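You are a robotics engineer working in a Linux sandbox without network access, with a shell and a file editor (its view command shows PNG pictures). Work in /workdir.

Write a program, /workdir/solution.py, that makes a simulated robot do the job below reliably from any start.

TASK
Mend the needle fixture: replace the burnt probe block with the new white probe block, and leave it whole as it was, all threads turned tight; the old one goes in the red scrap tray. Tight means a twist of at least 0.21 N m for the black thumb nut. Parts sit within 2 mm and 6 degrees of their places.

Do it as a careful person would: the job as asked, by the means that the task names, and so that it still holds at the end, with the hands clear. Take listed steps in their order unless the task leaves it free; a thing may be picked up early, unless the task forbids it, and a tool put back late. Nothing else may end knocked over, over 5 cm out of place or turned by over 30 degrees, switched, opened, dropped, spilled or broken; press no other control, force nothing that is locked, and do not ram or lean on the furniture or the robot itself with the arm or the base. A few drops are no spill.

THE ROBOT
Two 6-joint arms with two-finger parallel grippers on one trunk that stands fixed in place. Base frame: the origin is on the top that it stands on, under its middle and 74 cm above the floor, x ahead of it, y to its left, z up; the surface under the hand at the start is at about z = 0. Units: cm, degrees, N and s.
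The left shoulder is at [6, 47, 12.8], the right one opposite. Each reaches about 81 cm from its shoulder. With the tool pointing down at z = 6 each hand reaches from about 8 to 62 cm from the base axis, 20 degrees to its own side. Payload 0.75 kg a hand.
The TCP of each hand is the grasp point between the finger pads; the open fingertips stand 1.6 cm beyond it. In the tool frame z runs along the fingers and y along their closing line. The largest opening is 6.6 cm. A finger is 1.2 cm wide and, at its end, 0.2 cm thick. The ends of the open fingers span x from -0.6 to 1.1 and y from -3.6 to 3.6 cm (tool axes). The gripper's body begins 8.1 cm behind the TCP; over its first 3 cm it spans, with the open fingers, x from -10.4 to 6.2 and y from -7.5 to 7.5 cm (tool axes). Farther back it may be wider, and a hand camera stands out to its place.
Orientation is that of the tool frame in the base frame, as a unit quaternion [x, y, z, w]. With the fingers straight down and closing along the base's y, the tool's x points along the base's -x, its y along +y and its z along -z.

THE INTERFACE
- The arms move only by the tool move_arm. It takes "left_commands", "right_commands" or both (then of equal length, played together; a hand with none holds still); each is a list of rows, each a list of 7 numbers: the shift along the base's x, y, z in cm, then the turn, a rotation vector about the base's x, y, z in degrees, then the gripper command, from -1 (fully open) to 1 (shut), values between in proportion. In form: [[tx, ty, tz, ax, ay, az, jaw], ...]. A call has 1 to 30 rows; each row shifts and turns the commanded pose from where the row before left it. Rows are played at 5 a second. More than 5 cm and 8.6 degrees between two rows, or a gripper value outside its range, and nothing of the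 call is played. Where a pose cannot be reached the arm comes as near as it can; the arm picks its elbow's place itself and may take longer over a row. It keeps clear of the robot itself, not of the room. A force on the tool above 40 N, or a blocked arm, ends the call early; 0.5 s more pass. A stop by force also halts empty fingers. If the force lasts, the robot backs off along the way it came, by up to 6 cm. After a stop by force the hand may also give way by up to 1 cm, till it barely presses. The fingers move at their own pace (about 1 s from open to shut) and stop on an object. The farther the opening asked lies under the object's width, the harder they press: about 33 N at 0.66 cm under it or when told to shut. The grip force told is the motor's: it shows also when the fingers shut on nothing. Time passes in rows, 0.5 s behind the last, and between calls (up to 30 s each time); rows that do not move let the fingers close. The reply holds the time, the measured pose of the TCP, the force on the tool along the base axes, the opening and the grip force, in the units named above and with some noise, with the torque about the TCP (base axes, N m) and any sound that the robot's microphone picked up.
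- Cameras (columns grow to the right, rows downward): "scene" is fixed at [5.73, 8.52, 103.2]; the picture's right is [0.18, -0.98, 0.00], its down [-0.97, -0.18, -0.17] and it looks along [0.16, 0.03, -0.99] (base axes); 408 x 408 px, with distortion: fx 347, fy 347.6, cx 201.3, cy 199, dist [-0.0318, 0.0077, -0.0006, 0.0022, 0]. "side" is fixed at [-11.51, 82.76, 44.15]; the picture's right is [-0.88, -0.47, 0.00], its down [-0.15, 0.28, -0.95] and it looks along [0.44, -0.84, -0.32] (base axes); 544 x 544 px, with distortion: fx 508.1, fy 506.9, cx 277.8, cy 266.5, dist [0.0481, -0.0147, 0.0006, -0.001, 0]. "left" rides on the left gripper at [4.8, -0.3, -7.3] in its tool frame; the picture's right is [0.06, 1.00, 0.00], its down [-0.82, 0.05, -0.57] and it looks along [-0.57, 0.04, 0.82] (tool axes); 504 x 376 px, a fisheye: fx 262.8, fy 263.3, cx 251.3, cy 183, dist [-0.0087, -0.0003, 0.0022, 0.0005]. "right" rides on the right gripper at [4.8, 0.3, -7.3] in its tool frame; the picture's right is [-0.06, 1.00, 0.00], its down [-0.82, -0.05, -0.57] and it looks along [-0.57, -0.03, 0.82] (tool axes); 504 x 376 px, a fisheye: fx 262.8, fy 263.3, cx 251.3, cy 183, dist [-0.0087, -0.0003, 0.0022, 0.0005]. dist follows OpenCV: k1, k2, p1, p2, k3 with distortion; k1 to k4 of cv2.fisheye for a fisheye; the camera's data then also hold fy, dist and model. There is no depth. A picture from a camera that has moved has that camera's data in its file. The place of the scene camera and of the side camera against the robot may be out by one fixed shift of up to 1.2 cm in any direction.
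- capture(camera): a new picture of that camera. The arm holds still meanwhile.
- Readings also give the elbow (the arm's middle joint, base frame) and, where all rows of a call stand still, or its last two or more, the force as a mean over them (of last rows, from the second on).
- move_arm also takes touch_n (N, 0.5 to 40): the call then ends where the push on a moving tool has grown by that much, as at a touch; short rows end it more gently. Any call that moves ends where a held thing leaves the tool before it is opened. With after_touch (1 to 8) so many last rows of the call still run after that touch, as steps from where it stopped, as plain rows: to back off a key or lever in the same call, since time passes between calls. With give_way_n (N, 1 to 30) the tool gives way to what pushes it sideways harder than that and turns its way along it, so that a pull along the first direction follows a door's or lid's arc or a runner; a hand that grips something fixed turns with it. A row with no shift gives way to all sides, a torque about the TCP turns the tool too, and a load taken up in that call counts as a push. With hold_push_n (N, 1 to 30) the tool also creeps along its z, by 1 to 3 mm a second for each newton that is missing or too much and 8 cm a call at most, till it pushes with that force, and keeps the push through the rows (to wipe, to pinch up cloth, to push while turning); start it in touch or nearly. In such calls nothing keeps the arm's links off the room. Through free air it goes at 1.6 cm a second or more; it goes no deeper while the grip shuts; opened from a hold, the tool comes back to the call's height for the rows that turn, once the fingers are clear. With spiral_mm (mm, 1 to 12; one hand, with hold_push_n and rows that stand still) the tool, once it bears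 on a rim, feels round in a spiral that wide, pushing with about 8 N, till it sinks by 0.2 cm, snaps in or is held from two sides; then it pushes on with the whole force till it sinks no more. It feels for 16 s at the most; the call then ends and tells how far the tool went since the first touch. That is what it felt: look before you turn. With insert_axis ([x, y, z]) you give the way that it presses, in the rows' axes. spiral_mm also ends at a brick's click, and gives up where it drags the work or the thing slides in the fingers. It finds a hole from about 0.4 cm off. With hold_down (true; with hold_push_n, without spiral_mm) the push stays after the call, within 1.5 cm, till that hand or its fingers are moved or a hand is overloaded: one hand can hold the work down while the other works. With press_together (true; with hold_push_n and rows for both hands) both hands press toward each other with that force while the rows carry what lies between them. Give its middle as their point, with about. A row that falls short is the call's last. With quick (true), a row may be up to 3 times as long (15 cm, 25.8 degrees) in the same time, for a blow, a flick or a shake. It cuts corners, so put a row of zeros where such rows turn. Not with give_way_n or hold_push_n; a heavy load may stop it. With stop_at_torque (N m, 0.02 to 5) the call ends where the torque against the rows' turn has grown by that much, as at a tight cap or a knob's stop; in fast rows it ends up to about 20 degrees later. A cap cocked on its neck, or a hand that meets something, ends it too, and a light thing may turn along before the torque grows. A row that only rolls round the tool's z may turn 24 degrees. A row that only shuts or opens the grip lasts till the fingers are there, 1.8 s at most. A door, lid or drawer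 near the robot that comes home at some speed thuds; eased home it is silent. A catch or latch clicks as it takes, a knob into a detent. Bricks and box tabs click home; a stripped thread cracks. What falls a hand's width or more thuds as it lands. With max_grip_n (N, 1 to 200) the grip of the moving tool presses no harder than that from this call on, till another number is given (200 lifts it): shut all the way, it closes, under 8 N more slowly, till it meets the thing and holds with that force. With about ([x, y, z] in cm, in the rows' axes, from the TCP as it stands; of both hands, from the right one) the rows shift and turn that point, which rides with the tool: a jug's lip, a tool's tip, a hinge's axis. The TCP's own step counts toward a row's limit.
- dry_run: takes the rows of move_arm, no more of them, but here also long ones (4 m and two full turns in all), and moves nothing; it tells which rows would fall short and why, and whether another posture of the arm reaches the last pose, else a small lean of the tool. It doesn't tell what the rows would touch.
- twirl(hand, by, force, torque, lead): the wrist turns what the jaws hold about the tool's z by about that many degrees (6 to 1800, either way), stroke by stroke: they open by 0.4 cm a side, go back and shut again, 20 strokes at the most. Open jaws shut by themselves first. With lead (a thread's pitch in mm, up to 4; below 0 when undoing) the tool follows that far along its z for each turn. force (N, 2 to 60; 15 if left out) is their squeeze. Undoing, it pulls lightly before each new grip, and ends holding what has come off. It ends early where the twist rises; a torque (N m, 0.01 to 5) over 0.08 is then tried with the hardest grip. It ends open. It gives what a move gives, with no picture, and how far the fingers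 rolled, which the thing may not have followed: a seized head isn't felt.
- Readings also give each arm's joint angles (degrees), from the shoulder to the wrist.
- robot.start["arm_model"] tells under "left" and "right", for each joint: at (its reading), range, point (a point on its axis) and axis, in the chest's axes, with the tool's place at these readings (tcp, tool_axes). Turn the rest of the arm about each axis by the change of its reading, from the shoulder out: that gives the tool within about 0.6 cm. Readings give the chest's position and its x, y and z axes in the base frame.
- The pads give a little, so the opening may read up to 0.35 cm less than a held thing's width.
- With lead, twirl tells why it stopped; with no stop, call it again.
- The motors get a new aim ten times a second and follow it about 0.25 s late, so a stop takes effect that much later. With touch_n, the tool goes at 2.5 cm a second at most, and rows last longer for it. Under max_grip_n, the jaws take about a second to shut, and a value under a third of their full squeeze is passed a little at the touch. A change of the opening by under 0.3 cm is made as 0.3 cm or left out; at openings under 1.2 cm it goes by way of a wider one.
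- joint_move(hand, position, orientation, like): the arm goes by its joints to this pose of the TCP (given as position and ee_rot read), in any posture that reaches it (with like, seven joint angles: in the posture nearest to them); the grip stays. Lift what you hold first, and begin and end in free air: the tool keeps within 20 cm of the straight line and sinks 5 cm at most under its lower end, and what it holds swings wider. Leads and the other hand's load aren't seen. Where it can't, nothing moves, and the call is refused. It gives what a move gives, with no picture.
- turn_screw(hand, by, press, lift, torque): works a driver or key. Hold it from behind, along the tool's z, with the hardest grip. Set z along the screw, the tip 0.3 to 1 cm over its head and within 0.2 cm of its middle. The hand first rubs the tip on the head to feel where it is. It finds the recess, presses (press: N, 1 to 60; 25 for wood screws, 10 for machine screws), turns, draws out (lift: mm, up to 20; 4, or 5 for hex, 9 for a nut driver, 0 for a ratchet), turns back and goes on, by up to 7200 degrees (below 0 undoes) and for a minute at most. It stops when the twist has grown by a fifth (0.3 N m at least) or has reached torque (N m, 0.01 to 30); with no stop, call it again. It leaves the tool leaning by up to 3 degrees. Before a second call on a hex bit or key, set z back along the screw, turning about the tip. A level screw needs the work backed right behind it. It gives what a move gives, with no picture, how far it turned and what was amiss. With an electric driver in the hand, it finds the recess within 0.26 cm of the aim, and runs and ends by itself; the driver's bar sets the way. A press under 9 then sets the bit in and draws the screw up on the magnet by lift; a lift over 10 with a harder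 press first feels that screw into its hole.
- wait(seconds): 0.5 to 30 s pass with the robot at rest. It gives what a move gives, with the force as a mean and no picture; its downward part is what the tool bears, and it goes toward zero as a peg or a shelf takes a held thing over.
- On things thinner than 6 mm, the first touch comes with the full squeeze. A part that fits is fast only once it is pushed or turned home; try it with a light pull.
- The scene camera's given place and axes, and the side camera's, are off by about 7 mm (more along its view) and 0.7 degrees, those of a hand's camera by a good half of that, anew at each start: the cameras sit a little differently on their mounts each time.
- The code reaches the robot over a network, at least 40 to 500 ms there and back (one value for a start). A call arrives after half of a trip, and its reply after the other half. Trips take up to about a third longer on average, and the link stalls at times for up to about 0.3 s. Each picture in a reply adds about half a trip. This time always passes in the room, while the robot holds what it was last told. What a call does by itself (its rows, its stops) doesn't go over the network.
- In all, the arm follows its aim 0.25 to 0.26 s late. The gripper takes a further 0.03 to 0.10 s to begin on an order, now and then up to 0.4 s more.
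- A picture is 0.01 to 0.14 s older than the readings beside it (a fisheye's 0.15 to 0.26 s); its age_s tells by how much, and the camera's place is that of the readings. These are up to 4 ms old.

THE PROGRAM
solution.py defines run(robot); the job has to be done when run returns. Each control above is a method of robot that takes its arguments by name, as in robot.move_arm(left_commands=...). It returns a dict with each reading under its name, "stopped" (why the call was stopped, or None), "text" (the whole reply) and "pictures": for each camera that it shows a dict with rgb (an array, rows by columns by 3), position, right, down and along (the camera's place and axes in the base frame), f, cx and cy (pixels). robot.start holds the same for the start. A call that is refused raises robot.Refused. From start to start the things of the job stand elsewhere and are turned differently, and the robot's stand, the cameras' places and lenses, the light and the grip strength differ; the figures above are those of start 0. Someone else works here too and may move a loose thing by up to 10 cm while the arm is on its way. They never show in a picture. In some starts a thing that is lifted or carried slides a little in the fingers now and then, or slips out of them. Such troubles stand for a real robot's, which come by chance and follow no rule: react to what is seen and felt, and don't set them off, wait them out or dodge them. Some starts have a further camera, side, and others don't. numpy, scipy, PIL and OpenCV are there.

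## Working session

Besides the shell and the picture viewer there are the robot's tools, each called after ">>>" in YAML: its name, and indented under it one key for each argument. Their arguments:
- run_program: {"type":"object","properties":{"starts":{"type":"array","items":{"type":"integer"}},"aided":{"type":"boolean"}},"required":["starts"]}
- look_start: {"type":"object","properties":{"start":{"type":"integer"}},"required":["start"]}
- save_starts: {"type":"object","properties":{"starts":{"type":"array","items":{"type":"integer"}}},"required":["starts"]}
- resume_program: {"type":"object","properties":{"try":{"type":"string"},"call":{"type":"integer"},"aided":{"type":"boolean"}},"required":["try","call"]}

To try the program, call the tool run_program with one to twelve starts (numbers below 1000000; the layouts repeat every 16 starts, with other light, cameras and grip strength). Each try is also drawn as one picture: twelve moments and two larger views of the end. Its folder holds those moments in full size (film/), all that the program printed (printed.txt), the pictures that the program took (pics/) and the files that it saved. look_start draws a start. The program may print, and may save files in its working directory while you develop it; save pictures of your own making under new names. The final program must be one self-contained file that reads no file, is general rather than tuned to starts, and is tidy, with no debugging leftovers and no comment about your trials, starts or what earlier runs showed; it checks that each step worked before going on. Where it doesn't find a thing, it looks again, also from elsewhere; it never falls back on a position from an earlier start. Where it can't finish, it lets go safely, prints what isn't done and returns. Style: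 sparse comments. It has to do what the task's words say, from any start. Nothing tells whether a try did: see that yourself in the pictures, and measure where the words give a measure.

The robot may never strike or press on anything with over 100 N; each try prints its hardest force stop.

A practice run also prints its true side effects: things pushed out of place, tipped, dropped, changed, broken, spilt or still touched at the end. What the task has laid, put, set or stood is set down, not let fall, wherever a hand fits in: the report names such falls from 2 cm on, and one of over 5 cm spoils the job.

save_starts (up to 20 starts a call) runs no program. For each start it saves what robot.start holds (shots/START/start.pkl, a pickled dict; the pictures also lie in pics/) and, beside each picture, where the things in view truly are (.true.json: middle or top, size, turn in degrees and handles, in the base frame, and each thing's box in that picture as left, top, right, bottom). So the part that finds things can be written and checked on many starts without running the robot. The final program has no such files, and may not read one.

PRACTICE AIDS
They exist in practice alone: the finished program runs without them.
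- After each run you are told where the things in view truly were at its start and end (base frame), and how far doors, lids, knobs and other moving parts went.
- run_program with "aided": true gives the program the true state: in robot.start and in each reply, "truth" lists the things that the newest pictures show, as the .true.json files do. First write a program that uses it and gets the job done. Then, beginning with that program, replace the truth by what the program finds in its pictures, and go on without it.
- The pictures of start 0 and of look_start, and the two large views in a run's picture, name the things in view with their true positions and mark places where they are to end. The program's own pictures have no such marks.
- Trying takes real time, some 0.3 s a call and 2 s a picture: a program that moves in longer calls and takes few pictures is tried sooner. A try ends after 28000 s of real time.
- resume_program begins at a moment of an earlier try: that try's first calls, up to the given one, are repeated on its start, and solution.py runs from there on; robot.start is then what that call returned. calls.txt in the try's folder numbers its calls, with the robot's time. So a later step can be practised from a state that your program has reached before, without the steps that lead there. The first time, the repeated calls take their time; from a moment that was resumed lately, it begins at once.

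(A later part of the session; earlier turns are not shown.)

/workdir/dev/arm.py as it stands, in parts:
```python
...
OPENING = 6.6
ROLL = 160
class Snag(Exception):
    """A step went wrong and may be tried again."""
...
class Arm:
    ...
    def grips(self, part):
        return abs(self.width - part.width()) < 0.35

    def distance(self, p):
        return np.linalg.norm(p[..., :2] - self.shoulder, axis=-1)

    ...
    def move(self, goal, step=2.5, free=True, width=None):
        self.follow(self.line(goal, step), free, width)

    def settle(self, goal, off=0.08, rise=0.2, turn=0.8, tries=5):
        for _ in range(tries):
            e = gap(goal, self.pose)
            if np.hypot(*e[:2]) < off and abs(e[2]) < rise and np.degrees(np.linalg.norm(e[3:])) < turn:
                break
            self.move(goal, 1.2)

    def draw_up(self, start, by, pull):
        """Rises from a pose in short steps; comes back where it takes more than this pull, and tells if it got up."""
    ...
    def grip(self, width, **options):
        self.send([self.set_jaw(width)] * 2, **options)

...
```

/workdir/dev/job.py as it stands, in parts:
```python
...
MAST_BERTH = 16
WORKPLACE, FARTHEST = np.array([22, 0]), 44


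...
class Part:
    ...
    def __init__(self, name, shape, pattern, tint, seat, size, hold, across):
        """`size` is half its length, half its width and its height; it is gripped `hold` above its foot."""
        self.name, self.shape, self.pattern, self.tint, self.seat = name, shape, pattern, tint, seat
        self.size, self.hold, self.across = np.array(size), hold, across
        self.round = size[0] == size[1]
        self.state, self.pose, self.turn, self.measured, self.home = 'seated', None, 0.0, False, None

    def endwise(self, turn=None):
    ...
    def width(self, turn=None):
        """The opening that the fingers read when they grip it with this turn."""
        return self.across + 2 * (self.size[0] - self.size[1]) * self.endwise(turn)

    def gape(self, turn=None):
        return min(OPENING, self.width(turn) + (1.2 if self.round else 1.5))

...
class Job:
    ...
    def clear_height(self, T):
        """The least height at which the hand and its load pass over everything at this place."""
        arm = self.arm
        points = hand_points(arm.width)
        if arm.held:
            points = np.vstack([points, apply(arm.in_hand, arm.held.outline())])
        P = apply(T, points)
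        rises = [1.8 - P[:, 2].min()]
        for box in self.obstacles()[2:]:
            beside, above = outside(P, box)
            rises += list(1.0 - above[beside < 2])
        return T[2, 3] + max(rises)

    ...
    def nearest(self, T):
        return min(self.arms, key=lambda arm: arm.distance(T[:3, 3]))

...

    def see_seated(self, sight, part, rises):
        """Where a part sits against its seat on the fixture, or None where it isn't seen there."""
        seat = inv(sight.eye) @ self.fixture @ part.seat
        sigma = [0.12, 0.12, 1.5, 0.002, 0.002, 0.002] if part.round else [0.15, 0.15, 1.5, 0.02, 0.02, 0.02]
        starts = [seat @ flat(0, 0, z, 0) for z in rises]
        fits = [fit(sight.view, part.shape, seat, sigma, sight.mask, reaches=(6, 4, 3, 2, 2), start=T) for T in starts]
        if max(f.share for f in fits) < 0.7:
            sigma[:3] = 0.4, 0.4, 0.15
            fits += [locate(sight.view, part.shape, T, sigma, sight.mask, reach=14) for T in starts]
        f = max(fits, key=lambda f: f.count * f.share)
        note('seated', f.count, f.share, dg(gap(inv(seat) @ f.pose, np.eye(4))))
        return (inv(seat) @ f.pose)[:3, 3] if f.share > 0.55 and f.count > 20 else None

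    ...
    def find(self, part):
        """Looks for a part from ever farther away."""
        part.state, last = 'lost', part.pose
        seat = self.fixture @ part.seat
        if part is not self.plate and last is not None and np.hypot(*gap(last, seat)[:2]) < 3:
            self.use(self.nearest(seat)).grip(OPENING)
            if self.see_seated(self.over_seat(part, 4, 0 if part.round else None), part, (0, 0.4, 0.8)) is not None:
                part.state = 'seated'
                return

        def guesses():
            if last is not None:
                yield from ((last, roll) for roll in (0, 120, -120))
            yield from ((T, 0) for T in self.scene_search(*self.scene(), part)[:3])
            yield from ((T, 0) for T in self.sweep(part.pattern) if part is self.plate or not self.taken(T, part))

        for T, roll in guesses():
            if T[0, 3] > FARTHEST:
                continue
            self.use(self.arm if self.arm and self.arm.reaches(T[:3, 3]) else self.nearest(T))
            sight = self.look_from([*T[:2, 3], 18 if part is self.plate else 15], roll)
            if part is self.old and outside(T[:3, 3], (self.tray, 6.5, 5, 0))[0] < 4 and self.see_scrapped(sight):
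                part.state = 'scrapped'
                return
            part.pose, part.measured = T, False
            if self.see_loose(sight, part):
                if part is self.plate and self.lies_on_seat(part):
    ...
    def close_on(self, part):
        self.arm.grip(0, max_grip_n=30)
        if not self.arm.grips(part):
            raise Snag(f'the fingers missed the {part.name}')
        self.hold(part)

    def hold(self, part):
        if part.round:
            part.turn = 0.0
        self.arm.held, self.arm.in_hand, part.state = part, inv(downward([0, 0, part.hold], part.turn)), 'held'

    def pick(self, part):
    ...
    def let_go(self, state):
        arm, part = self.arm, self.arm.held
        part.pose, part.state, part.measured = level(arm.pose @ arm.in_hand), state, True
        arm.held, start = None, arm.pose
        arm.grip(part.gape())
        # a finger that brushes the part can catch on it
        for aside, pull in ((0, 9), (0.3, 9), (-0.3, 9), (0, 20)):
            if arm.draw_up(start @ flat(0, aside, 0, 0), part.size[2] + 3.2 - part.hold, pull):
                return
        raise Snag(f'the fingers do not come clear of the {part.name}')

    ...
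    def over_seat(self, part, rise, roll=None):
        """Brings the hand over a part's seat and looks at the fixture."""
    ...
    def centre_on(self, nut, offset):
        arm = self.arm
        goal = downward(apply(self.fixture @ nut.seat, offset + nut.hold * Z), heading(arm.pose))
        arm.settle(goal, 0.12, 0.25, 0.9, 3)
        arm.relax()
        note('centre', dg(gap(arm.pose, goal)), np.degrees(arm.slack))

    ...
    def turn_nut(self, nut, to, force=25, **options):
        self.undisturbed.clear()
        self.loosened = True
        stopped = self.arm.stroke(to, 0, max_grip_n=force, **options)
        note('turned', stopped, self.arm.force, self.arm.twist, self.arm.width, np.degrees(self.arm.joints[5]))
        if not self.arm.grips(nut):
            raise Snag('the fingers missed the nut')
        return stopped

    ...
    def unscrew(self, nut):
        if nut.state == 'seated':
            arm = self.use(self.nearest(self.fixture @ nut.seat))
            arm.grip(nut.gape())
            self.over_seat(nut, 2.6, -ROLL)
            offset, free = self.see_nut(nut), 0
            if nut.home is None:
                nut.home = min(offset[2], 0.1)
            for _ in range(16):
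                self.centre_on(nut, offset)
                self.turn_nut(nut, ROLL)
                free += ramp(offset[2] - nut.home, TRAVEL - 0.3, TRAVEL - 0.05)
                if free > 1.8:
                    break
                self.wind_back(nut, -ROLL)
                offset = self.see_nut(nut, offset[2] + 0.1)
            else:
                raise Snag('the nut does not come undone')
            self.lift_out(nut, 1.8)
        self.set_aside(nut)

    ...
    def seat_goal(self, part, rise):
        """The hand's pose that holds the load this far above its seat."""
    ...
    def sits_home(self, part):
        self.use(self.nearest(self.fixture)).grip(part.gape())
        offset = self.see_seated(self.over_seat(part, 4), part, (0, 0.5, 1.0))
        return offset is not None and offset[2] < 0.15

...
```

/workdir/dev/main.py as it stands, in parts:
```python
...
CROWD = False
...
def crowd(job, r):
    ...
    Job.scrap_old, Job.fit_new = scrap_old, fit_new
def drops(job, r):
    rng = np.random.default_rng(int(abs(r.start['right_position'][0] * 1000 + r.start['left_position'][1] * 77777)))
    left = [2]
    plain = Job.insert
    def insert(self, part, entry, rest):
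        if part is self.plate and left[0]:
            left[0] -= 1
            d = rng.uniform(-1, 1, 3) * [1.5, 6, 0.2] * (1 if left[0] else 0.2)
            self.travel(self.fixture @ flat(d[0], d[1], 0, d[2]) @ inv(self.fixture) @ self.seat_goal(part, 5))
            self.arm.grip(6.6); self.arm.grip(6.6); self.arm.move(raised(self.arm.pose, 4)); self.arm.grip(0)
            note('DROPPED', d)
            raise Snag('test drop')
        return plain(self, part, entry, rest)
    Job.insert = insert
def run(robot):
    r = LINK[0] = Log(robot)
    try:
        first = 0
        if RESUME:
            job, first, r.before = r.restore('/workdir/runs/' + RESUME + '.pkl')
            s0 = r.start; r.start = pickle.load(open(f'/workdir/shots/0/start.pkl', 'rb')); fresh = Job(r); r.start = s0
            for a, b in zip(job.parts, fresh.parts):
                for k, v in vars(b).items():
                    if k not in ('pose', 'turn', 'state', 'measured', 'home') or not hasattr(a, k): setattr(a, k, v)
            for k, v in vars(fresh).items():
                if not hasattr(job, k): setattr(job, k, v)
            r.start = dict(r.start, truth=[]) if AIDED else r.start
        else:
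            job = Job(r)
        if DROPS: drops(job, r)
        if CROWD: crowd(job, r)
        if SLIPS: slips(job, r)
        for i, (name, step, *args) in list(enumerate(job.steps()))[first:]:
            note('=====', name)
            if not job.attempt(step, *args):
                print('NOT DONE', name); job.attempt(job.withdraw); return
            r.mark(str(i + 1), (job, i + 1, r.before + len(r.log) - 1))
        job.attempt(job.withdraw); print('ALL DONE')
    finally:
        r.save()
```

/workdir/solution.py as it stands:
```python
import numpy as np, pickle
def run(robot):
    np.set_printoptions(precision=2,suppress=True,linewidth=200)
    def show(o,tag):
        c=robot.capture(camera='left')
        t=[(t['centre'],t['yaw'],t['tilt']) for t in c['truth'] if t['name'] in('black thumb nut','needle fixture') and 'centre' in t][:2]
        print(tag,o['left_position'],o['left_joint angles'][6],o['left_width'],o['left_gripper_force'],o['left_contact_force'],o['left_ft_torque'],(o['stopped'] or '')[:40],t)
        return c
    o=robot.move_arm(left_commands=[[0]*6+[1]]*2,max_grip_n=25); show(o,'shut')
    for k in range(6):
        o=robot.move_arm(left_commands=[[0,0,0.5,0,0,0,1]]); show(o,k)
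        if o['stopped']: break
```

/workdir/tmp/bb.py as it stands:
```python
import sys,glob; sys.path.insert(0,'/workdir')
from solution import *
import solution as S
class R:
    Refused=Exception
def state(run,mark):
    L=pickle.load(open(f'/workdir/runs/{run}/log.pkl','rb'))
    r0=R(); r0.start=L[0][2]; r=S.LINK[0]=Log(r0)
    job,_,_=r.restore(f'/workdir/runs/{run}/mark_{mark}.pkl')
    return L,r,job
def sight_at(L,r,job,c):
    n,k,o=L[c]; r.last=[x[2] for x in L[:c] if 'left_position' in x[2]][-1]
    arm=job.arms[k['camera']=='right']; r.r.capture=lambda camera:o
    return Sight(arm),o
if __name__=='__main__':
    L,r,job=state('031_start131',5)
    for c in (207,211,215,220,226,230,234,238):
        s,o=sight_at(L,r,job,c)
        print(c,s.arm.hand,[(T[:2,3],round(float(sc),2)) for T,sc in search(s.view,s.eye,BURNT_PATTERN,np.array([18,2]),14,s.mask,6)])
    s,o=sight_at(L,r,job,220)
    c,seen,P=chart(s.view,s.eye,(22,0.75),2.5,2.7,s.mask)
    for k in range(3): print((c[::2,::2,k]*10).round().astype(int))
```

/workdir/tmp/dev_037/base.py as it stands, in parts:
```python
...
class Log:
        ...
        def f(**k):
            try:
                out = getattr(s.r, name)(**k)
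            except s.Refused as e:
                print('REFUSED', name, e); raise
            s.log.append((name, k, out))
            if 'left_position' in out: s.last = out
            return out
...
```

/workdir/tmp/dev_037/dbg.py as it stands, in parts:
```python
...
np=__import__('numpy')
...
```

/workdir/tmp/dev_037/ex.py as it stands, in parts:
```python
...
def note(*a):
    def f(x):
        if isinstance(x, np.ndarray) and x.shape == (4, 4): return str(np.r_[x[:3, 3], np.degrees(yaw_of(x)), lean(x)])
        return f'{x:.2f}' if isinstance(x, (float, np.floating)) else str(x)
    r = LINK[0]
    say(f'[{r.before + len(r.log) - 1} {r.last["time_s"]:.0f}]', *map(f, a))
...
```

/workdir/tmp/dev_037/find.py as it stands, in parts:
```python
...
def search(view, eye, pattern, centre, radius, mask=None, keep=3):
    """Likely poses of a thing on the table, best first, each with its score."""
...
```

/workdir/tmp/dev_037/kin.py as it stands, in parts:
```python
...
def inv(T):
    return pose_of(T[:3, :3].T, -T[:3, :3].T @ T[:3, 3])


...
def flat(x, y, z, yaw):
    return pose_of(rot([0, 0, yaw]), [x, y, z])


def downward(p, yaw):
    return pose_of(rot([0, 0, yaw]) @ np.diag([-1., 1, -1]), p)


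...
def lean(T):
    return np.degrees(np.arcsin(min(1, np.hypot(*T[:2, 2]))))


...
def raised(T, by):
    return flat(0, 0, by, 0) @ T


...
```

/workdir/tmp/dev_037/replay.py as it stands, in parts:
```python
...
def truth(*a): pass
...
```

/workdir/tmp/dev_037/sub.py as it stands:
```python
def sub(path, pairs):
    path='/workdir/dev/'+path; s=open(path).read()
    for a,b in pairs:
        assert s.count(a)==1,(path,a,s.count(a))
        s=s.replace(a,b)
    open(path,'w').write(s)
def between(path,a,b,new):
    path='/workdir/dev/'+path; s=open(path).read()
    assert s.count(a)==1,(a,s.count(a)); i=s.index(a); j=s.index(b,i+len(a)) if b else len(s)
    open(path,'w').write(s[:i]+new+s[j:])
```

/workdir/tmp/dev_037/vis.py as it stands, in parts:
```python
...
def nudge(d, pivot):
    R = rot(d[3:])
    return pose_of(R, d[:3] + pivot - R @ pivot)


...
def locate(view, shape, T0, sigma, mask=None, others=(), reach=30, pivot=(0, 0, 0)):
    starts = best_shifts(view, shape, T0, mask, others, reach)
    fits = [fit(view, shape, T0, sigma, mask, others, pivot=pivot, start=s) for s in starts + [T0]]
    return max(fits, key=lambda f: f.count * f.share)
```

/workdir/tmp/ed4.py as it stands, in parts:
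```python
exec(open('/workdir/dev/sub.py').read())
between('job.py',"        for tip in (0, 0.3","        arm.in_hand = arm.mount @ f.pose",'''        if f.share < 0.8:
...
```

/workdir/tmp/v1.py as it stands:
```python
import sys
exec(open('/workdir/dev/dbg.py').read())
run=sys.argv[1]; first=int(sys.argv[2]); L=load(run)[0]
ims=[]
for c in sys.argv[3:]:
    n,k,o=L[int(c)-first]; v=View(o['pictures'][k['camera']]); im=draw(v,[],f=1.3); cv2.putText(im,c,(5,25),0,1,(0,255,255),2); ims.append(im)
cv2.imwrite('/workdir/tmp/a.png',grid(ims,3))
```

View /workdir/tmp/a.png

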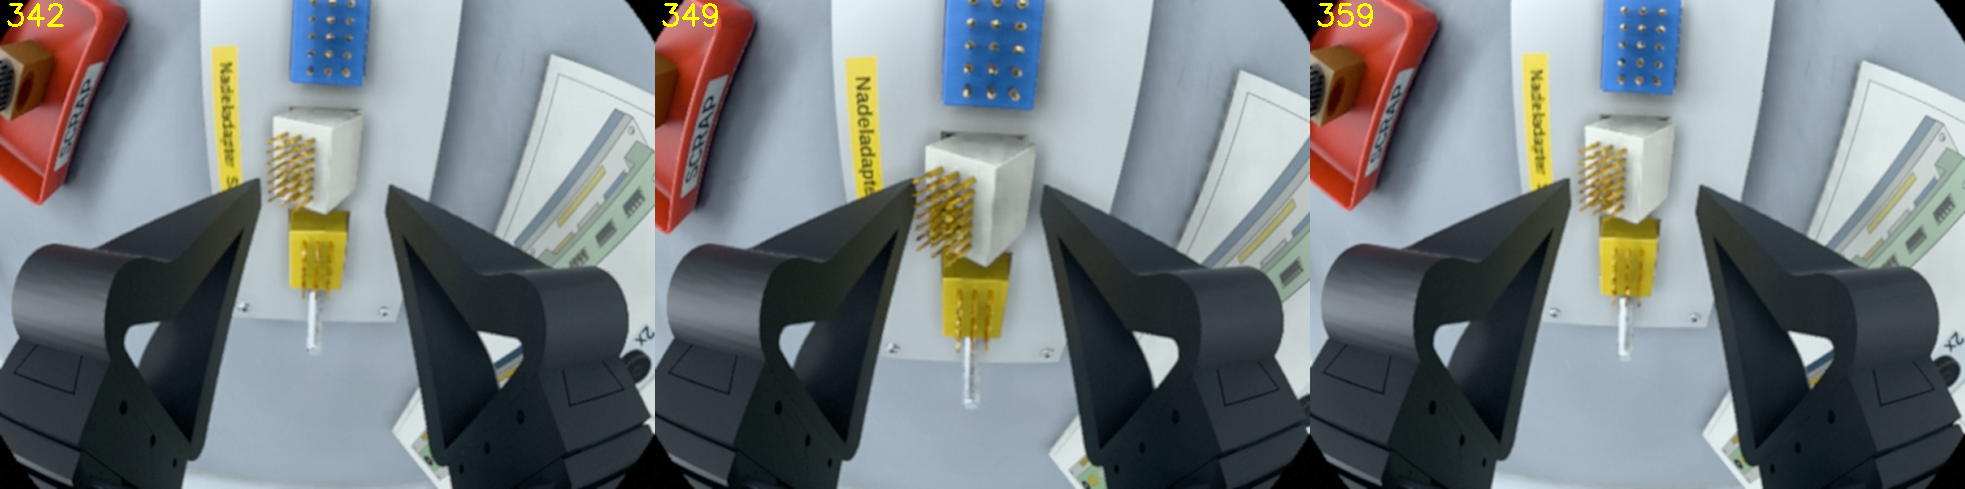

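```bash
cd /workdir/dev && python3 - <<'E'
exec(open('/workdir/dev/sub.py').read())
sub('job.py',[
("""        self.state, self.pose, self.turn, self.measured, self.home = 'seated', None, 0.0, False, None
""","""        self.state, self.pose, self.turn, self.home = 'seated', None, 0.0, None
        self.measured = self.fallen = False
"""),
("""WORKPLACE, FARTHEST = np.array([22, 0]), 44
""","""WORKPLACE, NEAREST, FARTHEST = np.array([22, 0]), -4, 44
"""),
("""    def see_seated(self, sight, part, rises):
""","""    def see_seated(self, sight, part, rises, least=0.55):
"""),
("if f.share > 0.55 and f.count > 20 else None","if f.share > least and f.count > 20 else None"),
("""            if self.see_seated(self.over_seat(part, 4, 0 if part.round else None), part, (0, 0.4, 0.8)) is not None:
                part.state = 'seated'
""","""            if self.see_seated(self.over_seat(part, 4, 0 if part.round else None), part, (0, 0.4, 0.8)) is not None:
                part.state, part.fallen = 'seated', True
"""),
("""            if T[0, 3] > FARTHEST:
""","""            if not NEAREST < T[0, 3] < FARTHEST or self.nearest(T).distance(T[:3, 3]) < 18:
"""),
("""        self.arm.grip(0, max_grip_n=30)
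        if not self.arm.grips(part):
""","""        arm = self.arm
        arm.grip(0, max_grip_n=30)
        if part.fallen and arm.width > part.width() + 0.35:
            # a block that is cocked in its pocket rights itself as it comes up
            arm.draw_up(arm.pose, 1.2, 13)
        if not arm.grips(part):
"""),
("""        self.arm.held, self.arm.in_hand, part.state = part, inv(downward([0, 0, part.hold], part.turn)), 'held'
""","""        self.arm.held, self.arm.in_hand = part, inv(downward([0, 0, part.hold], part.turn))
        part.state, part.fallen = 'held', False
"""),
("""        self.loosened = True
""","""        self.loosened, nut.fallen = True, False
"""),
("""                self.centre_on(nut, offset)
                self.turn_nut(nut, ROLL)
""","""                self.centre_on(nut, offset)
                if nut.fallen:
                    self.close_on(nut)
                    break
                self.turn_nut(nut, ROLL)
"""),
("""        arm.grip(part.gape())
        self.over_seat(part, 2.2)
""","""        arm.grip(OPENING if part.fallen else part.gape())
        self.over_seat(part, 2.2)
"""),
("""self.see_seated(self.over_seat(part, 4), part, (0, 0.5, 1.0))
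""","""self.see_seated(self.over_seat(part, 4), part, (0, 0.5, 1.0), 0.8)
"""),
])
s=open('main.py').read()
s=s.replace("def drops(job, r):","""COCK = False
def cock(job, r):
    rng = np.random.default_rng(int(abs(r.start['right_position'][0] * 1000 + r.start['left_position'][1] * 77777)))
    def drop(self, part, rise, off):
        arm = self.arm
        d = rng.uniform(-1, 1, 2) * off
        arm.settle(self.fixture @ flat(d[0], d[1], 0, 0) @ inv(self.fixture) @ self.seat_goal(part, rise), 0.1, 0.2, 1, 3)
        arm.held = None
        note('DROPPED', part.name, d, arm.pose)
        arm.grip(arm.width + 0.9); arm.move(raised(arm.pose, 4)); arm.grip(0)
        arm.held = part
        truth(arm)
        raise Snag('test slip')
    todo = {job.nuts[0], job.old, job.new, 'nut on'}
    a, b = Job.lift_out, Job.insert
    def lift_out(self, part, by):
        a(self, part, by)
        if part in todo and part is not self.new:
            todo.remove(part); drop(self, part, 2.0 if part.round else 2.4, 0.1 if part.round else 0.7)
    def insert(self, part, entry, rest):
        key = 'nut on' if part.round else part
        if key in todo:
            todo.remove(key); drop(self, part, 2.0 if part.round else 2.4, 0.1 if part.round else 0.7)
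        b(self, part, entry, rest)
    Job.lift_out, Job.insert = lift_out, insert
def drops(job, r):""").replace("        if CROWD: crowd(job, r)\n","        if CROWD: crowd(job, r)\n        if COCK: cock(job, r)\n")
open('main.py','w').write(s)
E
cd /workdir && ./mk.sh && sed -i "s/^COCK = False/COCK = True/" solution.py
```

```text
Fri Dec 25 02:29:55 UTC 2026
```

>>> run_program:
  starts: [181,182,183,184,185,188]
  aided: true

```text
start 181: the program ran to its end; ended at 961 s after 664 calls; force stops 0; side effects: none; picture: runs/042_start181/film.png
truly, at the start (base frame, cm): needle fixture middle [34.2, 1.5, 3.5], turned -98.0 degrees; blue probe block middle [34.5, 6.5, 3.9], turned -98.0 degrees; white probe block middle [32.5, -21.9, 2.1], turned 46.0 degrees; yellow probe block middle [33.1, -3.4, 3.9], turned -98.0 degrees; green guide plate middle [33.8, 1.5, 4.3], turned -98.0 degrees; black thumb nut middle [35.0, 10.3, 6.4], turned -98.0 degrees; black thumb nut middle [32.6, -7.2, 6.4], turned -98.0 degrees; burnt probe block middle [33.8, 1.5, 3.9], turned -98.0 degrees; red scrap tray top [15.9, -15.3, 0.4], turned -125.0 degrees; fixture leaflet middle [54.7, -8.0, 13.3], turned -89.0 degrees; red scrap tray middle [15.9, -15.3, 1.4], turned -125.0 degrees
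truly, at the end (base frame, cm): needle fixture middle [34.2, 1.5, 3.5], turned -98.0 degrees; blue probe block middle [34.5, 6.5, 3.9], turned -98.0 degrees; white probe block middle [33.9, 1.6, 3.9], turned 82.0 degrees; yellow probe block middle [33.1, -3.4, 3.9], turned -98.0 degrees; green guide plate middle [33.8, 1.6, 4.3], turned -98.0 degrees; black thumb nut middle [34.8, 8.8, 7.1], turned 141.0 degrees; black thumb nut middle [30.0, -20.9, 0.8], turned -113.0 degrees; burnt probe block middle [15.8, -15.5, 2.5], turned -125.0 degrees; red scrap tray top [16.0, -15.3, 0.4], turned -125.0 degrees; needle bin middle [58.5, 42.0, 3.0], turned -90.0 degrees; red scrap tray middle [16.0, -15.3, 1.4], turned -125.0 degrees; fixture leaflet middle [54.7, -8.0, 13.3], turned -89.0 degrees
test slip
test slip
test slip
the white block does not sit home
test slip
the thumb nut is not to be seen
the thumb nut is not to be seen
the thumb nut is not to be seen
the thumb nut is not to be seen
the thumb nut is not to be seen
NOT DONE tighten a nut

start 182: the program ran to its end; ended at 1426 s after 899 calls; force stops 0; side effects: none; picture: runs/042_start182/film.png
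truly, at the start (base frame, cm): needle fixture middle [22.2, 13.4, 3.5], turned -104.0 degrees; blue probe block middle [23.0, 18.3, 3.9], turned -104.0 degrees; white probe block middle [26.6, -12.3, 2.1], turned 66.0 degrees; yellow probe block middle [20.6, 8.6, 3.9], turned -104.0 degrees; green guide plate middle [21.8, 13.5, 4.3], turned -104.0 degrees; black thumb nut middle [23.9, 22.0, 6.4], turned -104.0 degrees; black thumb nut middle [19.8, 4.9, 6.4], turned -104.0 degrees; burnt probe block middle [21.8, 13.5, 3.9], turned -104.0 degrees; red scrap tray top [10.0, -13.9, 0.4], turned 94.0 degrees; fixture leaflet middle [46.1, -9.8, 13.3], turned -78.0 degrees; red scrap tray middle [10.0, -13.9, 1.4], turned 94.0 degrees
truly, at the end (base frame, cm): needle fixture middle [22.1, 13.4, 3.5], turned -103.0 degrees; blue probe block middle [22.9, 18.3, 3.9], turned -103.0 degrees; white probe block middle [21.8, 13.6, 4.4], turned 77.0 degrees; yellow probe block middle [20.6, 8.6, 3.9], turned -103.0 degrees; green guide plate middle [37.5, 27.3, 1.3], turned -88.0 degrees; black thumb nut middle [8.6, 19.9, 0.8], turned -120.0 degrees; black thumb nut middle [26.3, 35.4, 0.8], turned -73.0 degrees; burnt probe block middle [9.9, -14.0, 2.5], turned -176.0 degrees; red scrap tray top [10.0, -13.8, 0.4], turned 94.0 degrees; needle bin middle [58.5, 47.0, 3.0], turned -90.0 degrees; fixture leaflet middle [46.1, -9.8, 13.3], turned -78.0 degrees; red scrap tray middle [10.0, -13.8, 1.4], turned 94.0 degrees
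test slip
test slip
the fingers missed the burnt block
test slip
the white block does not sit home
the white block does not sit home
the guide plate does not go onto its seat
the guide plate does not go onto its seat
the guide plate does not go onto its seat
the guide plate does not go onto its seat
the guide plate does not go onto its seat
the guide plate does not go onto its seat
NOT DONE put the plate back

start 183: the program ran to its end; ended at 1119 s after 637 calls; force stops 0; side effects: none; picture: runs/042_start183/film.png
truly, at the start (base frame, cm): needle fixture middle [36.6, 2.5, 3.5], turned -85.0 degrees; blue probe block middle [35.8, 7.4, 3.9], turned -85.0 degrees; white probe block middle [26.5, -13.2, 2.1], turned 135.0 degrees; yellow probe block middle [36.7, -2.5, 3.9], turned -85.0 degrees; green guide plate middle [36.3, 2.5, 4.3], turned -85.0 degrees; black thumb nut middle [35.4, 11.2, 6.4], turned -85.0 degrees; black thumb nut middle [37.1, -6.3, 6.4], turned -85.0 degrees; burnt probe block middle [36.3, 2.5, 3.9], turned -85.0 degrees; red scrap tray top [14.3, 0.5, 0.4], turned -13.0 degrees; fixture leaflet middle [60.1, -8.8, 13.3], turned -89.0 degrees; red scrap tray middle [14.3, 0.5, 1.4], turned -13.0 degrees
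truly, at the end (base frame, cm): needle fixture middle [36.6, 2.5, 3.5], turned -85.0 degrees; blue probe block middle [35.8, 7.4, 3.9], turned -85.0 degrees; white probe block middle [36.3, 2.5, 3.9], turned 95.0 degrees; yellow probe block middle [36.8, -2.5, 3.9], turned -85.0 degrees; green guide plate middle [36.2, 2.5, 4.3], turned -85.0 degrees; black thumb nut middle [36.6, 10.1, 7.1], turned 42.0 degrees; black thumb nut middle [32.0, -21.2, 0.8], turned -85.0 degrees; burnt probe block middle [16.1, 1.0, 2.5], turned -105.0 degrees; red scrap tray top [14.6, 0.5, 0.4], turned -13.0 degrees; needle bin middle [63.5, 52.0, 3.0], turned -90.0 degrees
test slip
test slip
test slip
test slip
the thumb nut is not to be seen
the thumb nut is not to be seen
the thumb nut is not to be seen
the thumb nut is not to be seen
the thumb nut is not to be seen
NOT DONE tighten a nut

start 184: the program ran to its end; ended at 583 s after 381 calls; force stops 0; side effects: nf white is still touched; picture: runs/042_start184/film.png
truly, at the start (base frame, cm): needle fixture middle [35.8, 15.1, 3.5], turned -102.0 degrees; blue probe block middle [36.5, 20.1, 3.9], turned -102.0 degrees; white probe block middle [20.4, -5.5, 2.1], turned -49.0 degrees; yellow probe block middle [34.3, 10.3, 3.9], turned -102.0 degrees; green guide plate middle [35.4, 15.2, 4.3], turned -102.0 degrees; black thumb nut middle [37.3, 23.8, 6.4], turned -102.0 degrees; black thumb nut middle [33.5, 6.6, 6.4], turned -102.0 degrees; burnt probe block middle [35.4, 15.2, 3.9], turned -102.0 degrees; red scrap tray top [15.8, 8.2, 0.4], turned 94.0 degrees; fixture leaflet middle [56.9, 6.4, 13.3], turned -85.0 degrees; red scrap tray middle [15.8, 8.2, 1.4], turned 94.0 degrees
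truly, at the end (base frame, cm): needle fixture middle [35.7, 15.2, 3.5], turned -102.0 degrees; blue probe block middle [36.4, 20.2, 3.9], turned -102.0 degrees; white probe block middle [28.6, 42.7, 17.0], turned 67.0 degrees; yellow probe block middle [34.3, 10.3, 3.9], turned -102.0 degrees; green guide plate middle [31.7, 37.1, 1.3], turned -12.0 degrees; black thumb nut middle [23.8, 28.0, 0.8], turned -63.0 degrees; black thumb nut middle [20.8, 21.0, 0.8], turned -104.0 degrees; burnt probe block middle [15.8, 8.5, 2.5], turned -86.0 degrees; red scrap tray top [15.8, 8.2, 0.4], turned 94.0 degrees; red scrap tray middle [15.8, 8.2, 1.4], turned 94.0 degrees; needle bin middle [63.5, 57.0, 3.0], turned -90.0 degrees
test slip
test slip
test slip
the fingers missed the white block
the fingers missed the white block
the fingers missed the white block
the fingers missed the white block
the fingers missed the white block
NOT DONE fit the white block

start 185: the program ran to its end; ended at 907 s after 583 calls; force stops 0; side effects: none; picture: runs/042_start185/film.png
truly, at the start (base frame, cm): needle fixture middle [27.1, 15.4, 3.5], turned -56.0 degrees; blue probe block middle [24.0, 19.4, 3.9], turned -56.0 degrees; white probe block middle [27.7, -7.4, 2.1], turned -104.0 degrees; yellow probe block middle [29.6, 11.1, 3.9], turned -56.0 degrees; green guide plate middle [26.8, 15.2, 4.3], turned -56.0 degrees; black thumb nut middle [21.9, 22.5, 6.4], turned -56.0 degrees; black thumb nut middle [31.8, 7.9, 6.4], turned -56.0 degrees; burnt probe block middle [26.8, 15.2, 3.9], turned -56.0 degrees; red scrap tray top [15.5, -12.6, 0.4], turned -141.0 degrees; fixture leaflet middle [51.7, 8.4, 13.3], turned -94.0 degrees; red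 scrap tray middle [15.5, -12.6, 1.4], turned -141.0 degrees; needle bin middle [58.5, 57.0, 3.0], turned -90.0 degrees
truly, at the end (base frame, cm): needle fixture middle [27.0, 15.6, 3.5], turned -56.0 degrees; blue probe block middle [23.9, 19.5, 3.9], turned -56.0 degrees; white probe block middle [26.7, 15.4, 3.9], turned -56.0 degrees; yellow probe block middle [29.5, 11.2, 3.9], turned -56.0 degrees; green guide plate middle [26.8, 15.4, 4.3], turned -56.0 degrees; black thumb nut middle [21.8, 22.7, 6.4], turned 106.0 degrees; black thumb nut middle [31.7, 8.1, 6.4], turned -88.0 degrees; burnt probe block middle [15.5, -12.9, 2.5], turned -51.0 degrees; red scrap tray top [15.5, -12.6, 0.4], turned -141.0 degrees; needle bin middle [58.5, 57.0, 3.0], turned -90.0 degrees; red scrap tray middle [15.5, -12.6, 1.4], turned -141.0 degrees; fixture leaflet middle [51.7, 8.4, 13.3], turned -94.0 degrees
test slip
test slip
test slip
test slip
nut tightened to 0.43 N m as read
nut tightened to 0.48 N m as read
ALL DONE

start 188: the program ran to its end; ended at 787 s after 542 calls; force stops 0; side effects: none; picture: runs/042_start188/film.png
truly, at the start (base frame, cm): needle fixture middle [38.0, 10.9, 3.5], turned -80.0 degrees; blue probe block middle [36.8, 15.7, 3.9], turned -80.0 degrees; white probe block middle [25.2, -6.4, 2.1], turned 119.0 degrees; yellow probe block middle [38.5, 5.9, 3.9], turned -80.0 degrees; green guide plate middle [37.7, 10.8, 4.3], turned -80.0 degrees; black thumb nut middle [36.2, 19.5, 6.4], turned -80.0 degrees; black thumb nut middle [39.2, 2.1, 6.4], turned -80.0 degrees; burnt probe block middle [37.7, 10.8, 3.9], turned -80.0 degrees; red scrap tray top [19.5, 12.5, 0.4], turned 60.0 degrees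; red scrap tray middle [19.5, 12.5, 1.4], turned 60.0 degrees; fixture leaflet middle [60.1, -2.7, 13.3], turned -85.0 degrees
truly, at the end (base frame, cm): needle fixture middle [37.9, 10.8, 3.5], turned -80.0 degrees; blue probe block middle [36.7, 15.7, 3.9], turned -80.0 degrees; white probe block middle [37.6, 10.8, 3.9], turned 100.0 degrees; yellow probe block middle [38.3, 5.9, 3.9], turned -80.0 degrees; green guide plate middle [37.5, 10.8, 4.3], turned -80.0 degrees; black thumb nut middle [36.0, 19.4, 6.4], turned 171.0 degrees; black thumb nut middle [39.0, 2.1, 6.4], turned -83.0 degrees; burnt probe block middle [19.6, 12.7, 2.5], turned -120.0 degrees; red scrap tray top [19.5, 12.4, 0.4], turned 60.0 degrees; red scrap tray middle [19.5, 12.4, 1.4], turned 60.0 degrees
test slip
test slip
test slip
test slip
nut tightened to 0.44 N m as read
nut tightened to 0.40 N m as read
ALL DONE
```

```bash
cd /workdir && for s in 182 184; do echo == $s; awk '/===== fit the white/,/MARK 7/' runs/042_start$s/notes.txt | grep -v "learn\|] see " | awk '/DROPPED/,0' | sed 's/green.*//; s/needl[^w]*//' | cut -c1-140 | head -48; done
```

```text
== 182
[346 556] DROPPED white block [-0.61  0.28] [22.59 13.85  7.54 75.87  0.4 ]
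      truth white[21.8, 13.4, 4.4]77/22 
[350 560] SNAG test slip
      truth white[21.8, 13.4, 4.4]77/22 
[358 569] seated 80 0.69 [-0.07  0.03  0.7  -0.25  0.29  0.61]
[363 575] seated 82 0.72 [ 0.02  0.02  0.64 -0.01  0.05 -0.31]
[374 588] lift [-0.02 -0.06  0.83 -0.28 -0.2   0.24] [ 0.7  0.2 -3.5]
[375 590] lift [-0.   -0.07  1.92 -0.03 -0.13  0.21] [ 0.5 -0.3 -3.5]
[376 591] lift [-0.    0.05  2.71  0.22 -0.07  0.19] [ 0.3 -0.2 -3.2]
[377 591] tipped 0.64 0.61
[377 591] held 48 0.64 [ 0.21 -0.02  0.17 -0.    0.    0.01]
[379 594] tipped 0.54 0.66
[379 594] held 57 0.66 [ 0.69 -0.03  0.26 -0.04 -4.2   0.01]
[381 596] tipped 0.61 0.75
[381 596] held 57 0.75 [ 0.11  0.   -0.14 -0.03  0.83 -0.06]
[381 596] line up 0.85 3.53 [-0.19 -0.55  0.33 -4.64  1.01 -0.04]
[383 597] tipped 0.70 0.78
[383 597] held 55 0.70 [ 0.57 -0.09 -0.03 -0.03  0.83 -0.08]
[383 597] line up 0.45 3.00 [ 0.17  0.43 -0.2  -0.16  0.23 -0.19]
[385 599] tipped 0.63 0.66
[385 599] held 46 0.63 [ 0.12 -0.02 -0.19 -0.03  0.83 -0.08]
[385 599] line up 0.36 3.23 [-0.14 -0.32  0.03 -0.07  0.25 -0.12]
[387 601] tipped 0.67 0.69
[387 601] held 48 0.67 [ 0.12 -0.   -0.18 -0.03  0.83 -0.09]
[387 601] line up 0.10 3.30 [ 0.07 -0.07  0.1   0.06 -0.18  0.09]
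[391 605] tipped 0.71 0.69
[391 605] held 53 0.71 [ 0.13  0.   -0.21 -0.03  0.83 -0.09]
[391 605] line up 0.05 1.71 [-0.01 -0.04  0.16 -0.13 -0.25  0.09]
[392 607] sink 0 0.96 [ 0.   -0.04  0.95  0.06 -0.11  0.02] [ 1.  -1.1  1.2]
[393 609] sink 0 -0.05 [-0.02  0.02  0.    0.06 -0.12  0.04] [ 0.8 -1.5  3.7]
[394 610] sink 0 -0.40 [ 0.05 -0.04 -0.03 -0.28 -0.25  0.04] [-1.2  1.  14.3]
      truth white[21.7, 13.2, 4.3]77/23 
[397 614] lift [-0.   -0.02  1.03 -0.    0.01 -0.18] [ 0.4 -0.3 -2.4]
[398 615] lift [-0.02  0.07  1.63 -0.01  0.01 -0.03] [ 0.2 -0.6 -2.3]
[399 617] lift [ 0.02 -0.02  2.32 -0.01  0.02 -0.05] [-0.1 -0.8 -2.5]
[400 618] lift [ 0.05  0.01  3.19 -0.01  0.03 -0.06] [-0.7 -0.5 -3.1]
[401 619] lift [ 0.03 -0.12  4.03 -0.04 -0.12 -0.08] [ 0.   0.7 -2.9]
[402 619] seated 85 0.73 [-0.03  0.05  0.44  0.01 -0.01  0.24]
[402 619] SNAG the white block does not sit home
      truth white[21.7, 13.2, 4.3]77/21 
[409 626] seated 83 0.73 [-0.03  0.04  0.62 -0.17  0.28  0.53]
[419 638] lift [0.01 0.01 0.84 0.02 0.17 0.15] [-0.3 -0.4 -2.5]
[420 639] lift [-0.01 -0.04  1.74  0.01  0.18 -0.03] [ 0.5  0.4 -4.7]
[421 641] lift [-0.04  0.03  2.72  0.08  0.1  -0.06] [ 0.5 -0.1 -3.3]
[422 641] tipped 0.63 0.69
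[422 641] held 46 0.63 [-0.14 -0.01 -0.29  0.   -0.   -0.  ]
[424 642] tipped 0.65 0.68
[424 642] held 48 0.65 [-0.14 -0.02 -0.27  0.   -0.   -0.03]
== 184
[272 452] DROPPED white block [0.69 0.26] [35.52 14.38  7.64 76.51  1.94]
      truth white[36.7, 15.4, 4.5]-76/57 
[276 456] SNAG test slip
      truth white[36.7, 15.4, 4.5]-76/57 
[284 465] seated 66 0.60 [ 0.04  0.04  0.6   0.39 -0.21 -0.03]
[289 471] seated 61 0.55 [ 0.1   0.03  0.52  0.2  -0.11  0.05]
[300 485] lift [-0.1   0.04  0.59  0.16 -0.03  0.02] [ 0.2 -0.5 -2.6]
[301 487] lift [-0.03 -0.02  1.19  0.17 -0.03  0.19] [ 0.5  0.2 -3.9]
[301 487] SNAG the fingers missed the white block
      truth white[35.1, 14.5, 5.5]-28/90 
[309 495] seated 55 0.48 [ 0.19  0.04  0.02  0.08 -0.05  0.33]
[320 509] lift [-0.03  0.05  0.74 -0.15  0.01 -0.05] [ 0.1  0.4 -2.6]
[321 510] lift [ 0.04 -0.02  1.19 -0.06  0.08 -0.04] [-0.4  0.3 -3. ]
[321 510] SNAG the fingers missed the white block
      truth white[35.4, 14.6, 5.5]-30/90 
[329 519] seated 78 0.67 [ 0.21  0.63 -0.02 -0.12 -0.08  0.13]
[340 532] lift [-0.06  0.03  0.66  0.19  0.13  0.02] [ 0.1 -0.2 -3.3]
[341 534] lift [-0.02 -0.05  1.28 -0.01 -0.17  0.03] [ 1.5 -0.3 -2.6]
[341 534] SNAG the fingers missed the white block
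      truth white[35.2, 14.7, 5.6]-31/90 
[349 542] seated 54 0.47 [ 0.03 -0.01  0.23  0.13  0.12  0.18]
[359 555] lift [ 0.01  0.    0.44  0.07 -0.09  0.01] [-0.4  0.2 -4. ]
[360 556] lift [-0.07  0.04  1.19  0.08 -0.1   0.03] [ 0.   0.  -2.9]
[360 556] SNAG the fingers missed the white block
      truth white[35.0, 14.6, 5.5]-29/90 
[368 564] seated 58 0.52 [ 0.11 -0.02  0.43  0.09 -0.01 -0.07]
[378 577] lift [-0.04  0.02  0.53  0.07 -0.09  0.01] [ 0.4  1.6 -2.9]
[379 578] lift [ 0.02 -0.01  1.19  0.01 -0.01  0.03] [ 0.1 -0.2 -2.6]
[379 578] SNAG the fingers missed the white block
      truth white[35.2, 14.5, 5.5]-26/90 
```

```bash
cd /workdir && awk '/===== fit the white/,/MARK 7/' runs/042_start182/notes.txt | grep "seated\|truth\|SNAG" | sed 's/green.*//; s/needl[^w]*//' | cut -c1-140 | tail -9; grep -n "def locate" -A22 dev/vis.py; grep -n "def nudge" -A6 dev/vis.py; grep -n "^def fit" -A48 dev/vis.py
```

```text
      truth white[21.7, 13.2, 4.3]77/21 
[409 626] seated 83 0.73 [-0.03  0.04  0.62 -0.17  0.28  0.53]
      truth white[21.6, 12.8, 4.5]77/36 
[467 689] seated 83 0.75 [-0.13  0.34  0.94 -0.16 -0.13 -0.24]
[467 689] SNAG the white block does not sit home
      truth white[21.8, 13.4, 4.4]77/23 
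[474 696] seated 82 0.69 [ 0.6   0.04  1.08 -0.43 -0.06  0.75]
      truth white[21.8, 13.3, 4.3]77/23 
[503 729] seated 88 0.75 [-0.16  0.03 -0.03  0.32  0.32 -0.31]
231:def locate(view, shape, T0, sigma, mask=None, others=(), reach=30, pivot=(0, 0, 0)):
232-    starts = best_shifts(view, shape, T0, mask, others, reach)
233-    fits = [fit(view, shape, T0, sigma, mask, others, pivot=pivot, start=s) for s in starts + [T0]]
234-    return max(fits, key=lambda f: f.count * f.share)
165:def nudge(d, pivot):
166-    R = rot(d[3:])
167-    return pose_of(R, d[:3] + pivot - R @ pivot)
168-
169-
170-def edge_slopes(view, T, P, n, pivot):
171-    """How far the points move along their normals as the part shifts and turns about the pivot."""
178:def fit(view, shape, T0, sigma, mask=None, others=(), reaches=(8, 5, 3, 2, 2), pivot=(0, 0, 0), start=None):
179-    """Pose of a part in the camera frame, from its edges; sigma says how far it may lie from T0."""
180-    pivot, prior = np.array(pivot, float), np.diag(1 / np.square(sigma))
181-    T = T0 if start is None else start
182-    share, count, H = 0, 0, prior
183-    for reach in reaches:
184-        E, uv, n = seen_edges(view, shape, T, mask, others)
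185-        if len(E) < 8:
186-            return Fit(T, 0, 0, prior)
187-        offset, strength = find_steps(view, E, uv, n, reach)
188-        goal = uv + offset[:, None] * n
189-        trust = E[:, 16] * np.clip((strength - 2) / 6, 0, 1)
190-        for scale in np.maximum(0.5, reach * np.array([0.6, 0.4, 0.25, 0.2])):
191-            miss = ((goal - view.project(apply(T, E[:, :3]))) * n).sum(1)
192-            w = trust / (1 + (miss / scale) ** 2) ** 2 / (2 * scale) ** 2
193-            J = edge_slopes(view, T, E[:, :3], n, pivot)
194-            D = inv(T0) @ T
195-            off = np.r_[apply(D, pivot) - pivot, rotvec(D[:3, :3])]
196-            H = J.T @ (w[:, None] * J) + prior
197-            T = T @ nudge(np.linalg.solve(H, J.T @ (w * miss) - prior @ off), pivot)
198-        good = (np.abs(miss) < 1) & (strength > 3)
199-        share, count = E[good, 16].sum() / E[:, 16].sum(), int(good.sum())
200-    return Fit(T, share, count, H)
201-
202-
203-class Fit:
204-    def __init__(self, pose, share, count, info):
205-        self.pose, self.share, self.count = pose, share, count
206-        self.spread = np.sqrt(np.diag(np.linalg.inv(info)))
207-
208-
209-def best_shifts(view, shape, T, mask=None, others=(), reach=30, keep=3):
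210-    """Poses like T, moved across the view to where the part's edges meet colour steps."""
211-    E, uv, n = seen_edges(view, shape, T, mask, others)
212-    if len(E) < 8:
213-        return [T]
214-    blur = cv2.GaussianBlur(view.rgb, (0, 0), 2.0)
215-    gx, gy = (cv2.Sobel(blur, cv2.CV_32F, *d) / 8 for d in ((1, 0), (0, 1)))
216-    E, uv, n = (a[::max(1, len(E) // 200)] for a in (E, uv, n))
217-    Q = apply(T, E[:, :3])
218-    depth = np.median(np.linalg.norm(Q, axis=1))
219-    steps = np.arange(-reach, reach + 1, 2.0) * depth / view.f[0]
220-    shifts = np.stack(np.meshgrid(steps, steps, [0], indexing='ij'), -1).reshape(-1, 3) @ T[:3, :3].T
221-    at = view.project(Q[None] + shifts[:, None])
222-    slope = view.sample(at, gx) * n[:, :1] + view.sample(at, gy) * n[:, 1:]
223-    kind = E[:, 15].astype(int)
224-    g = np.where(kind == ANY, 0.3 * np.linalg.norm(slope, axis=2), (slope * STEPS[kind]).sum(2))
225-    score = (np.tanh(g / 4) * view.inside(at)).sum(1).reshape(len(steps), -1).astype(np.float32)
226-    tops = np.flatnonzero(score == cv2.dilate(score, np.ones((5, 5))))
```

```bash
cd /workdir && python3 - <<'E'
import glob,re,numpy as np,collections
out=collections.defaultdict(list)
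for f in sorted(glob.glob('runs/03[0-47]_*/notes.txt')):
    step=None
    for l in open(f):
        m=re.search('===== (.*)',l)
        if m: step=m.group(1)
        m=re.search(r'\[(\d+) \d+\] held (\d+) ([\d.]+) \[(.*)\]',l)
        if m: out[step].append((float(m.group(3)),int(m.group(2)),round(abs(float(m.group(4).split()[4])),1),f[5:17].split('/')[0],int(m.group(1))))
for k,v in out.items():
    v.sort(); print(k,len(v),np.percentile([x[0] for x in v],[1,5,50]),v[:3],'max tilt',sorted(v,key=lambda x:-x[2])[:2])
E
```

```text
undo a nut 264 [0.8    0.8115 0.94  ] [(0.75, 40, 5.5, '034_start147', 156), (0.79, 44, 0.0, '034_start156', 123), (0.8, 43, 0.0, '033_start137', 172)] max tilt [(0.96, 52, 6.6, '033_start142', 162), (1.0, 54, 5.8, '033_start137', 175)]
lift the plate off 130 [0.8629 0.88   0.93  ] [(0.85, 175, 0.1, '033_start145', 188), (0.86, 184, 0.1, '030_start123', 182), (0.87, 181, 0.3, '034_start157', 190)] max tilt [(0.96, 202, 1.1, '031_start127', 170), (0.98, 208, 0.8, '033_start142', 187)]
scrap the burnt block 284 [0.7883 0.83   0.93  ] [(0.75, 60, 0.0, '031_start125', 233), (0.76, 61, 0.0, '034_start154', 233), (0.78, 53, 0.0, '032_start3', 222)] max tilt [(0.96, 76, 6.7, '034_start147', 204), (1.0, 79, 6.7, '034_start147', 206)]
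fit the white block 314 [0.7613 0.81   0.91  ] [(0.73, 57, 1.9, '033_start143', 211), (0.76, 59, 1.9, '033_start143', 215), (0.76, 62, 0.0, '033_start142', 254)] max tilt [(0.9, 72, 5.9, '034_start150', 245), (0.93, 74, 5.9, '034_start150', 242)]
put the plate back 223 [0.85 0.87 0.93] [(0.84, 174, 0.2, '030_start115', 290), (0.84, 183, 0.0, '033_start136', 234), (0.85, 174, 0.6, '032_start5', 368)] max tilt [(0.95, 190, 1.3, '033_start146', 274), (0.93, 196, 0.8, '034_start154', 330)]
tighten a nut 428 [0.8    0.8135 0.91  ] [(0.79, 41, 0.0, '033_start140', 340), (0.79, 42, 0.0, '033_start145', 376), (0.79, 44, 0.0, '037_start161', 369)] max tilt [(0.96, 53, 7.8, '037_start163', 336), (1.0, 55, 7.8, '037_start163', 333)]
find the white block 102 [0.8101 0.82   0.89  ] [(0.8, 58, 0.0, '032_start3', 25), (0.81, 59, 0.0, '030_start117', 23), (0.82, 57, 0.0, '033_start142', 26)] max tilt [(1.0, 80, 4.7, '031_start134', 28), (0.97, 74, 4.3, '033_start131', 28)]
```

```bash
cd /workdir && cat > tmp/tp.py <<'E'
import sys,re,time; sys.path.insert(0,'tmp')
from bb import *
def held(run,mark,calls,which):
    L,r,job=state(run,mark); part=getattr(job,which)
    for c in calls:
        s,o=sight_at(L,r,job,c); arm=s.arm
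        guess,pivot=inv(arm.mount)@inv(downward([0,0,part.hold],0)),(part.hold-1)*Z
        f=locate(s.view,part.shape,guess,[0.4,0.2,0.4,0.001,0.001,0.004],s.mask,reach=16,pivot=pivot)
        res=[]; t=time.time()
        for a in (0,0.3,-0.3):
            g=locate(s.view,part.shape,guess@nudge(np.array([0,0,0,0,a,0]),pivot),[0.6,0.1,0.6,0.01,0.2,0.01],s.mask,reach=24,pivot=pivot)
            res.append((g.count,round(float(g.share),2),round(float(lean(arm.mount@g.pose)))))
        tr=[t_['tilt'] for t_ in o['truth'] if t_['name'].startswith({'new':'white','old':'burnt'}[which])]
        print(run,c,(f.count,round(float(f.share),2)),res,'true',tr,round(time.time()-t,2))
held('042_start182',6,(377,379,381,385,391,422,424),'new')
held('033_start143',6,(211,215),'new')
held('033_start142',6,(254,),'new')
held('031_start125',5,(233,),'old')
held('034_start154',5,(233,),'old')
held('039_start172',5,(287,289,292,294),'old')
E
python3 tmp/tp.py 2>&1 | tail -20; python3 tmp/v1.py 042_start182 0 377 391 503
```

```text
042_start182 377 (48, 0.64) [(54, 0.61, 3), (50, 0.77, 17), (54, 0.82, 14)] true [23] 0.25
042_start182 379 (39, 0.54) [(58, 0.67, 4), (54, 0.87, 19), (27, 0.73, 18)] true [22] 0.24
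042_start182 381 (56, 0.74) [(57, 0.74, 1), (52, 0.84, 18), (56, 0.86, 15)] true [18] 0.23
042_start182 385 (49, 0.65) [(59, 0.68, 2), (57, 0.89, 19), (26, 0.7, 17)] true [23] 0.22
042_start182 391 (52, 0.71) [(61, 0.72, 3), (57, 0.85, 17), (30, 0.81, 15)] true [23] 0.21
042_start182 422 (46, 0.63) [(54, 0.69, 1), (55, 0.86, 15), (37, 0.58, 14)] true [21] 0.24
042_start182 424 (48, 0.67) [(53, 0.71, 2), (56, 0.87, 15), (31, 0.86, 22)] true [21] 0.23
033_start143 211 (65, 0.81) [(65, 0.79, 1), (48, 0.67, 17), (53, 0.66, 11)] true [1] 0.25
033_start143 215 (63, 0.77) [(68, 0.83, 1), (57, 0.86, 13), (54, 0.82, 16)] true [2] 0.21
033_start142 254 (61, 0.74) [(67, 0.83, 1), (53, 0.79, 15), (60, 0.75, 2)] true [0] 0.2
031_start125 233 (60, 0.75) [(62, 0.77, 0), (51, 0.75, 12), (60, 0.73, 1)] true [0] 0.23
034_start154 233 (60, 0.78) [(67, 0.83, 1), (48, 0.72, 15), (60, 0.73, 1)] true [1] 0.23
039_start172 287 (41, 0.57) [(58, 0.91, 13), (61, 0.92, 21), (58, 0.89, 17)] true [19] 0.22
039_start172 289 (42, 0.6) [(43, 0.67, 4), (62, 0.95, 20), (53, 0.84, 18)] true [18] 0.19
039_start172 292 (46, 0.66) [(48, 0.73, 3), (62, 0.95, 20), (54, 0.84, 18)] true [19] 0.25
039_start172 294 (45, 0.65) [(48, 0.76, 10), (64, 0.98, 20), (53, 0.84, 18)] true [19] 0.21
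```

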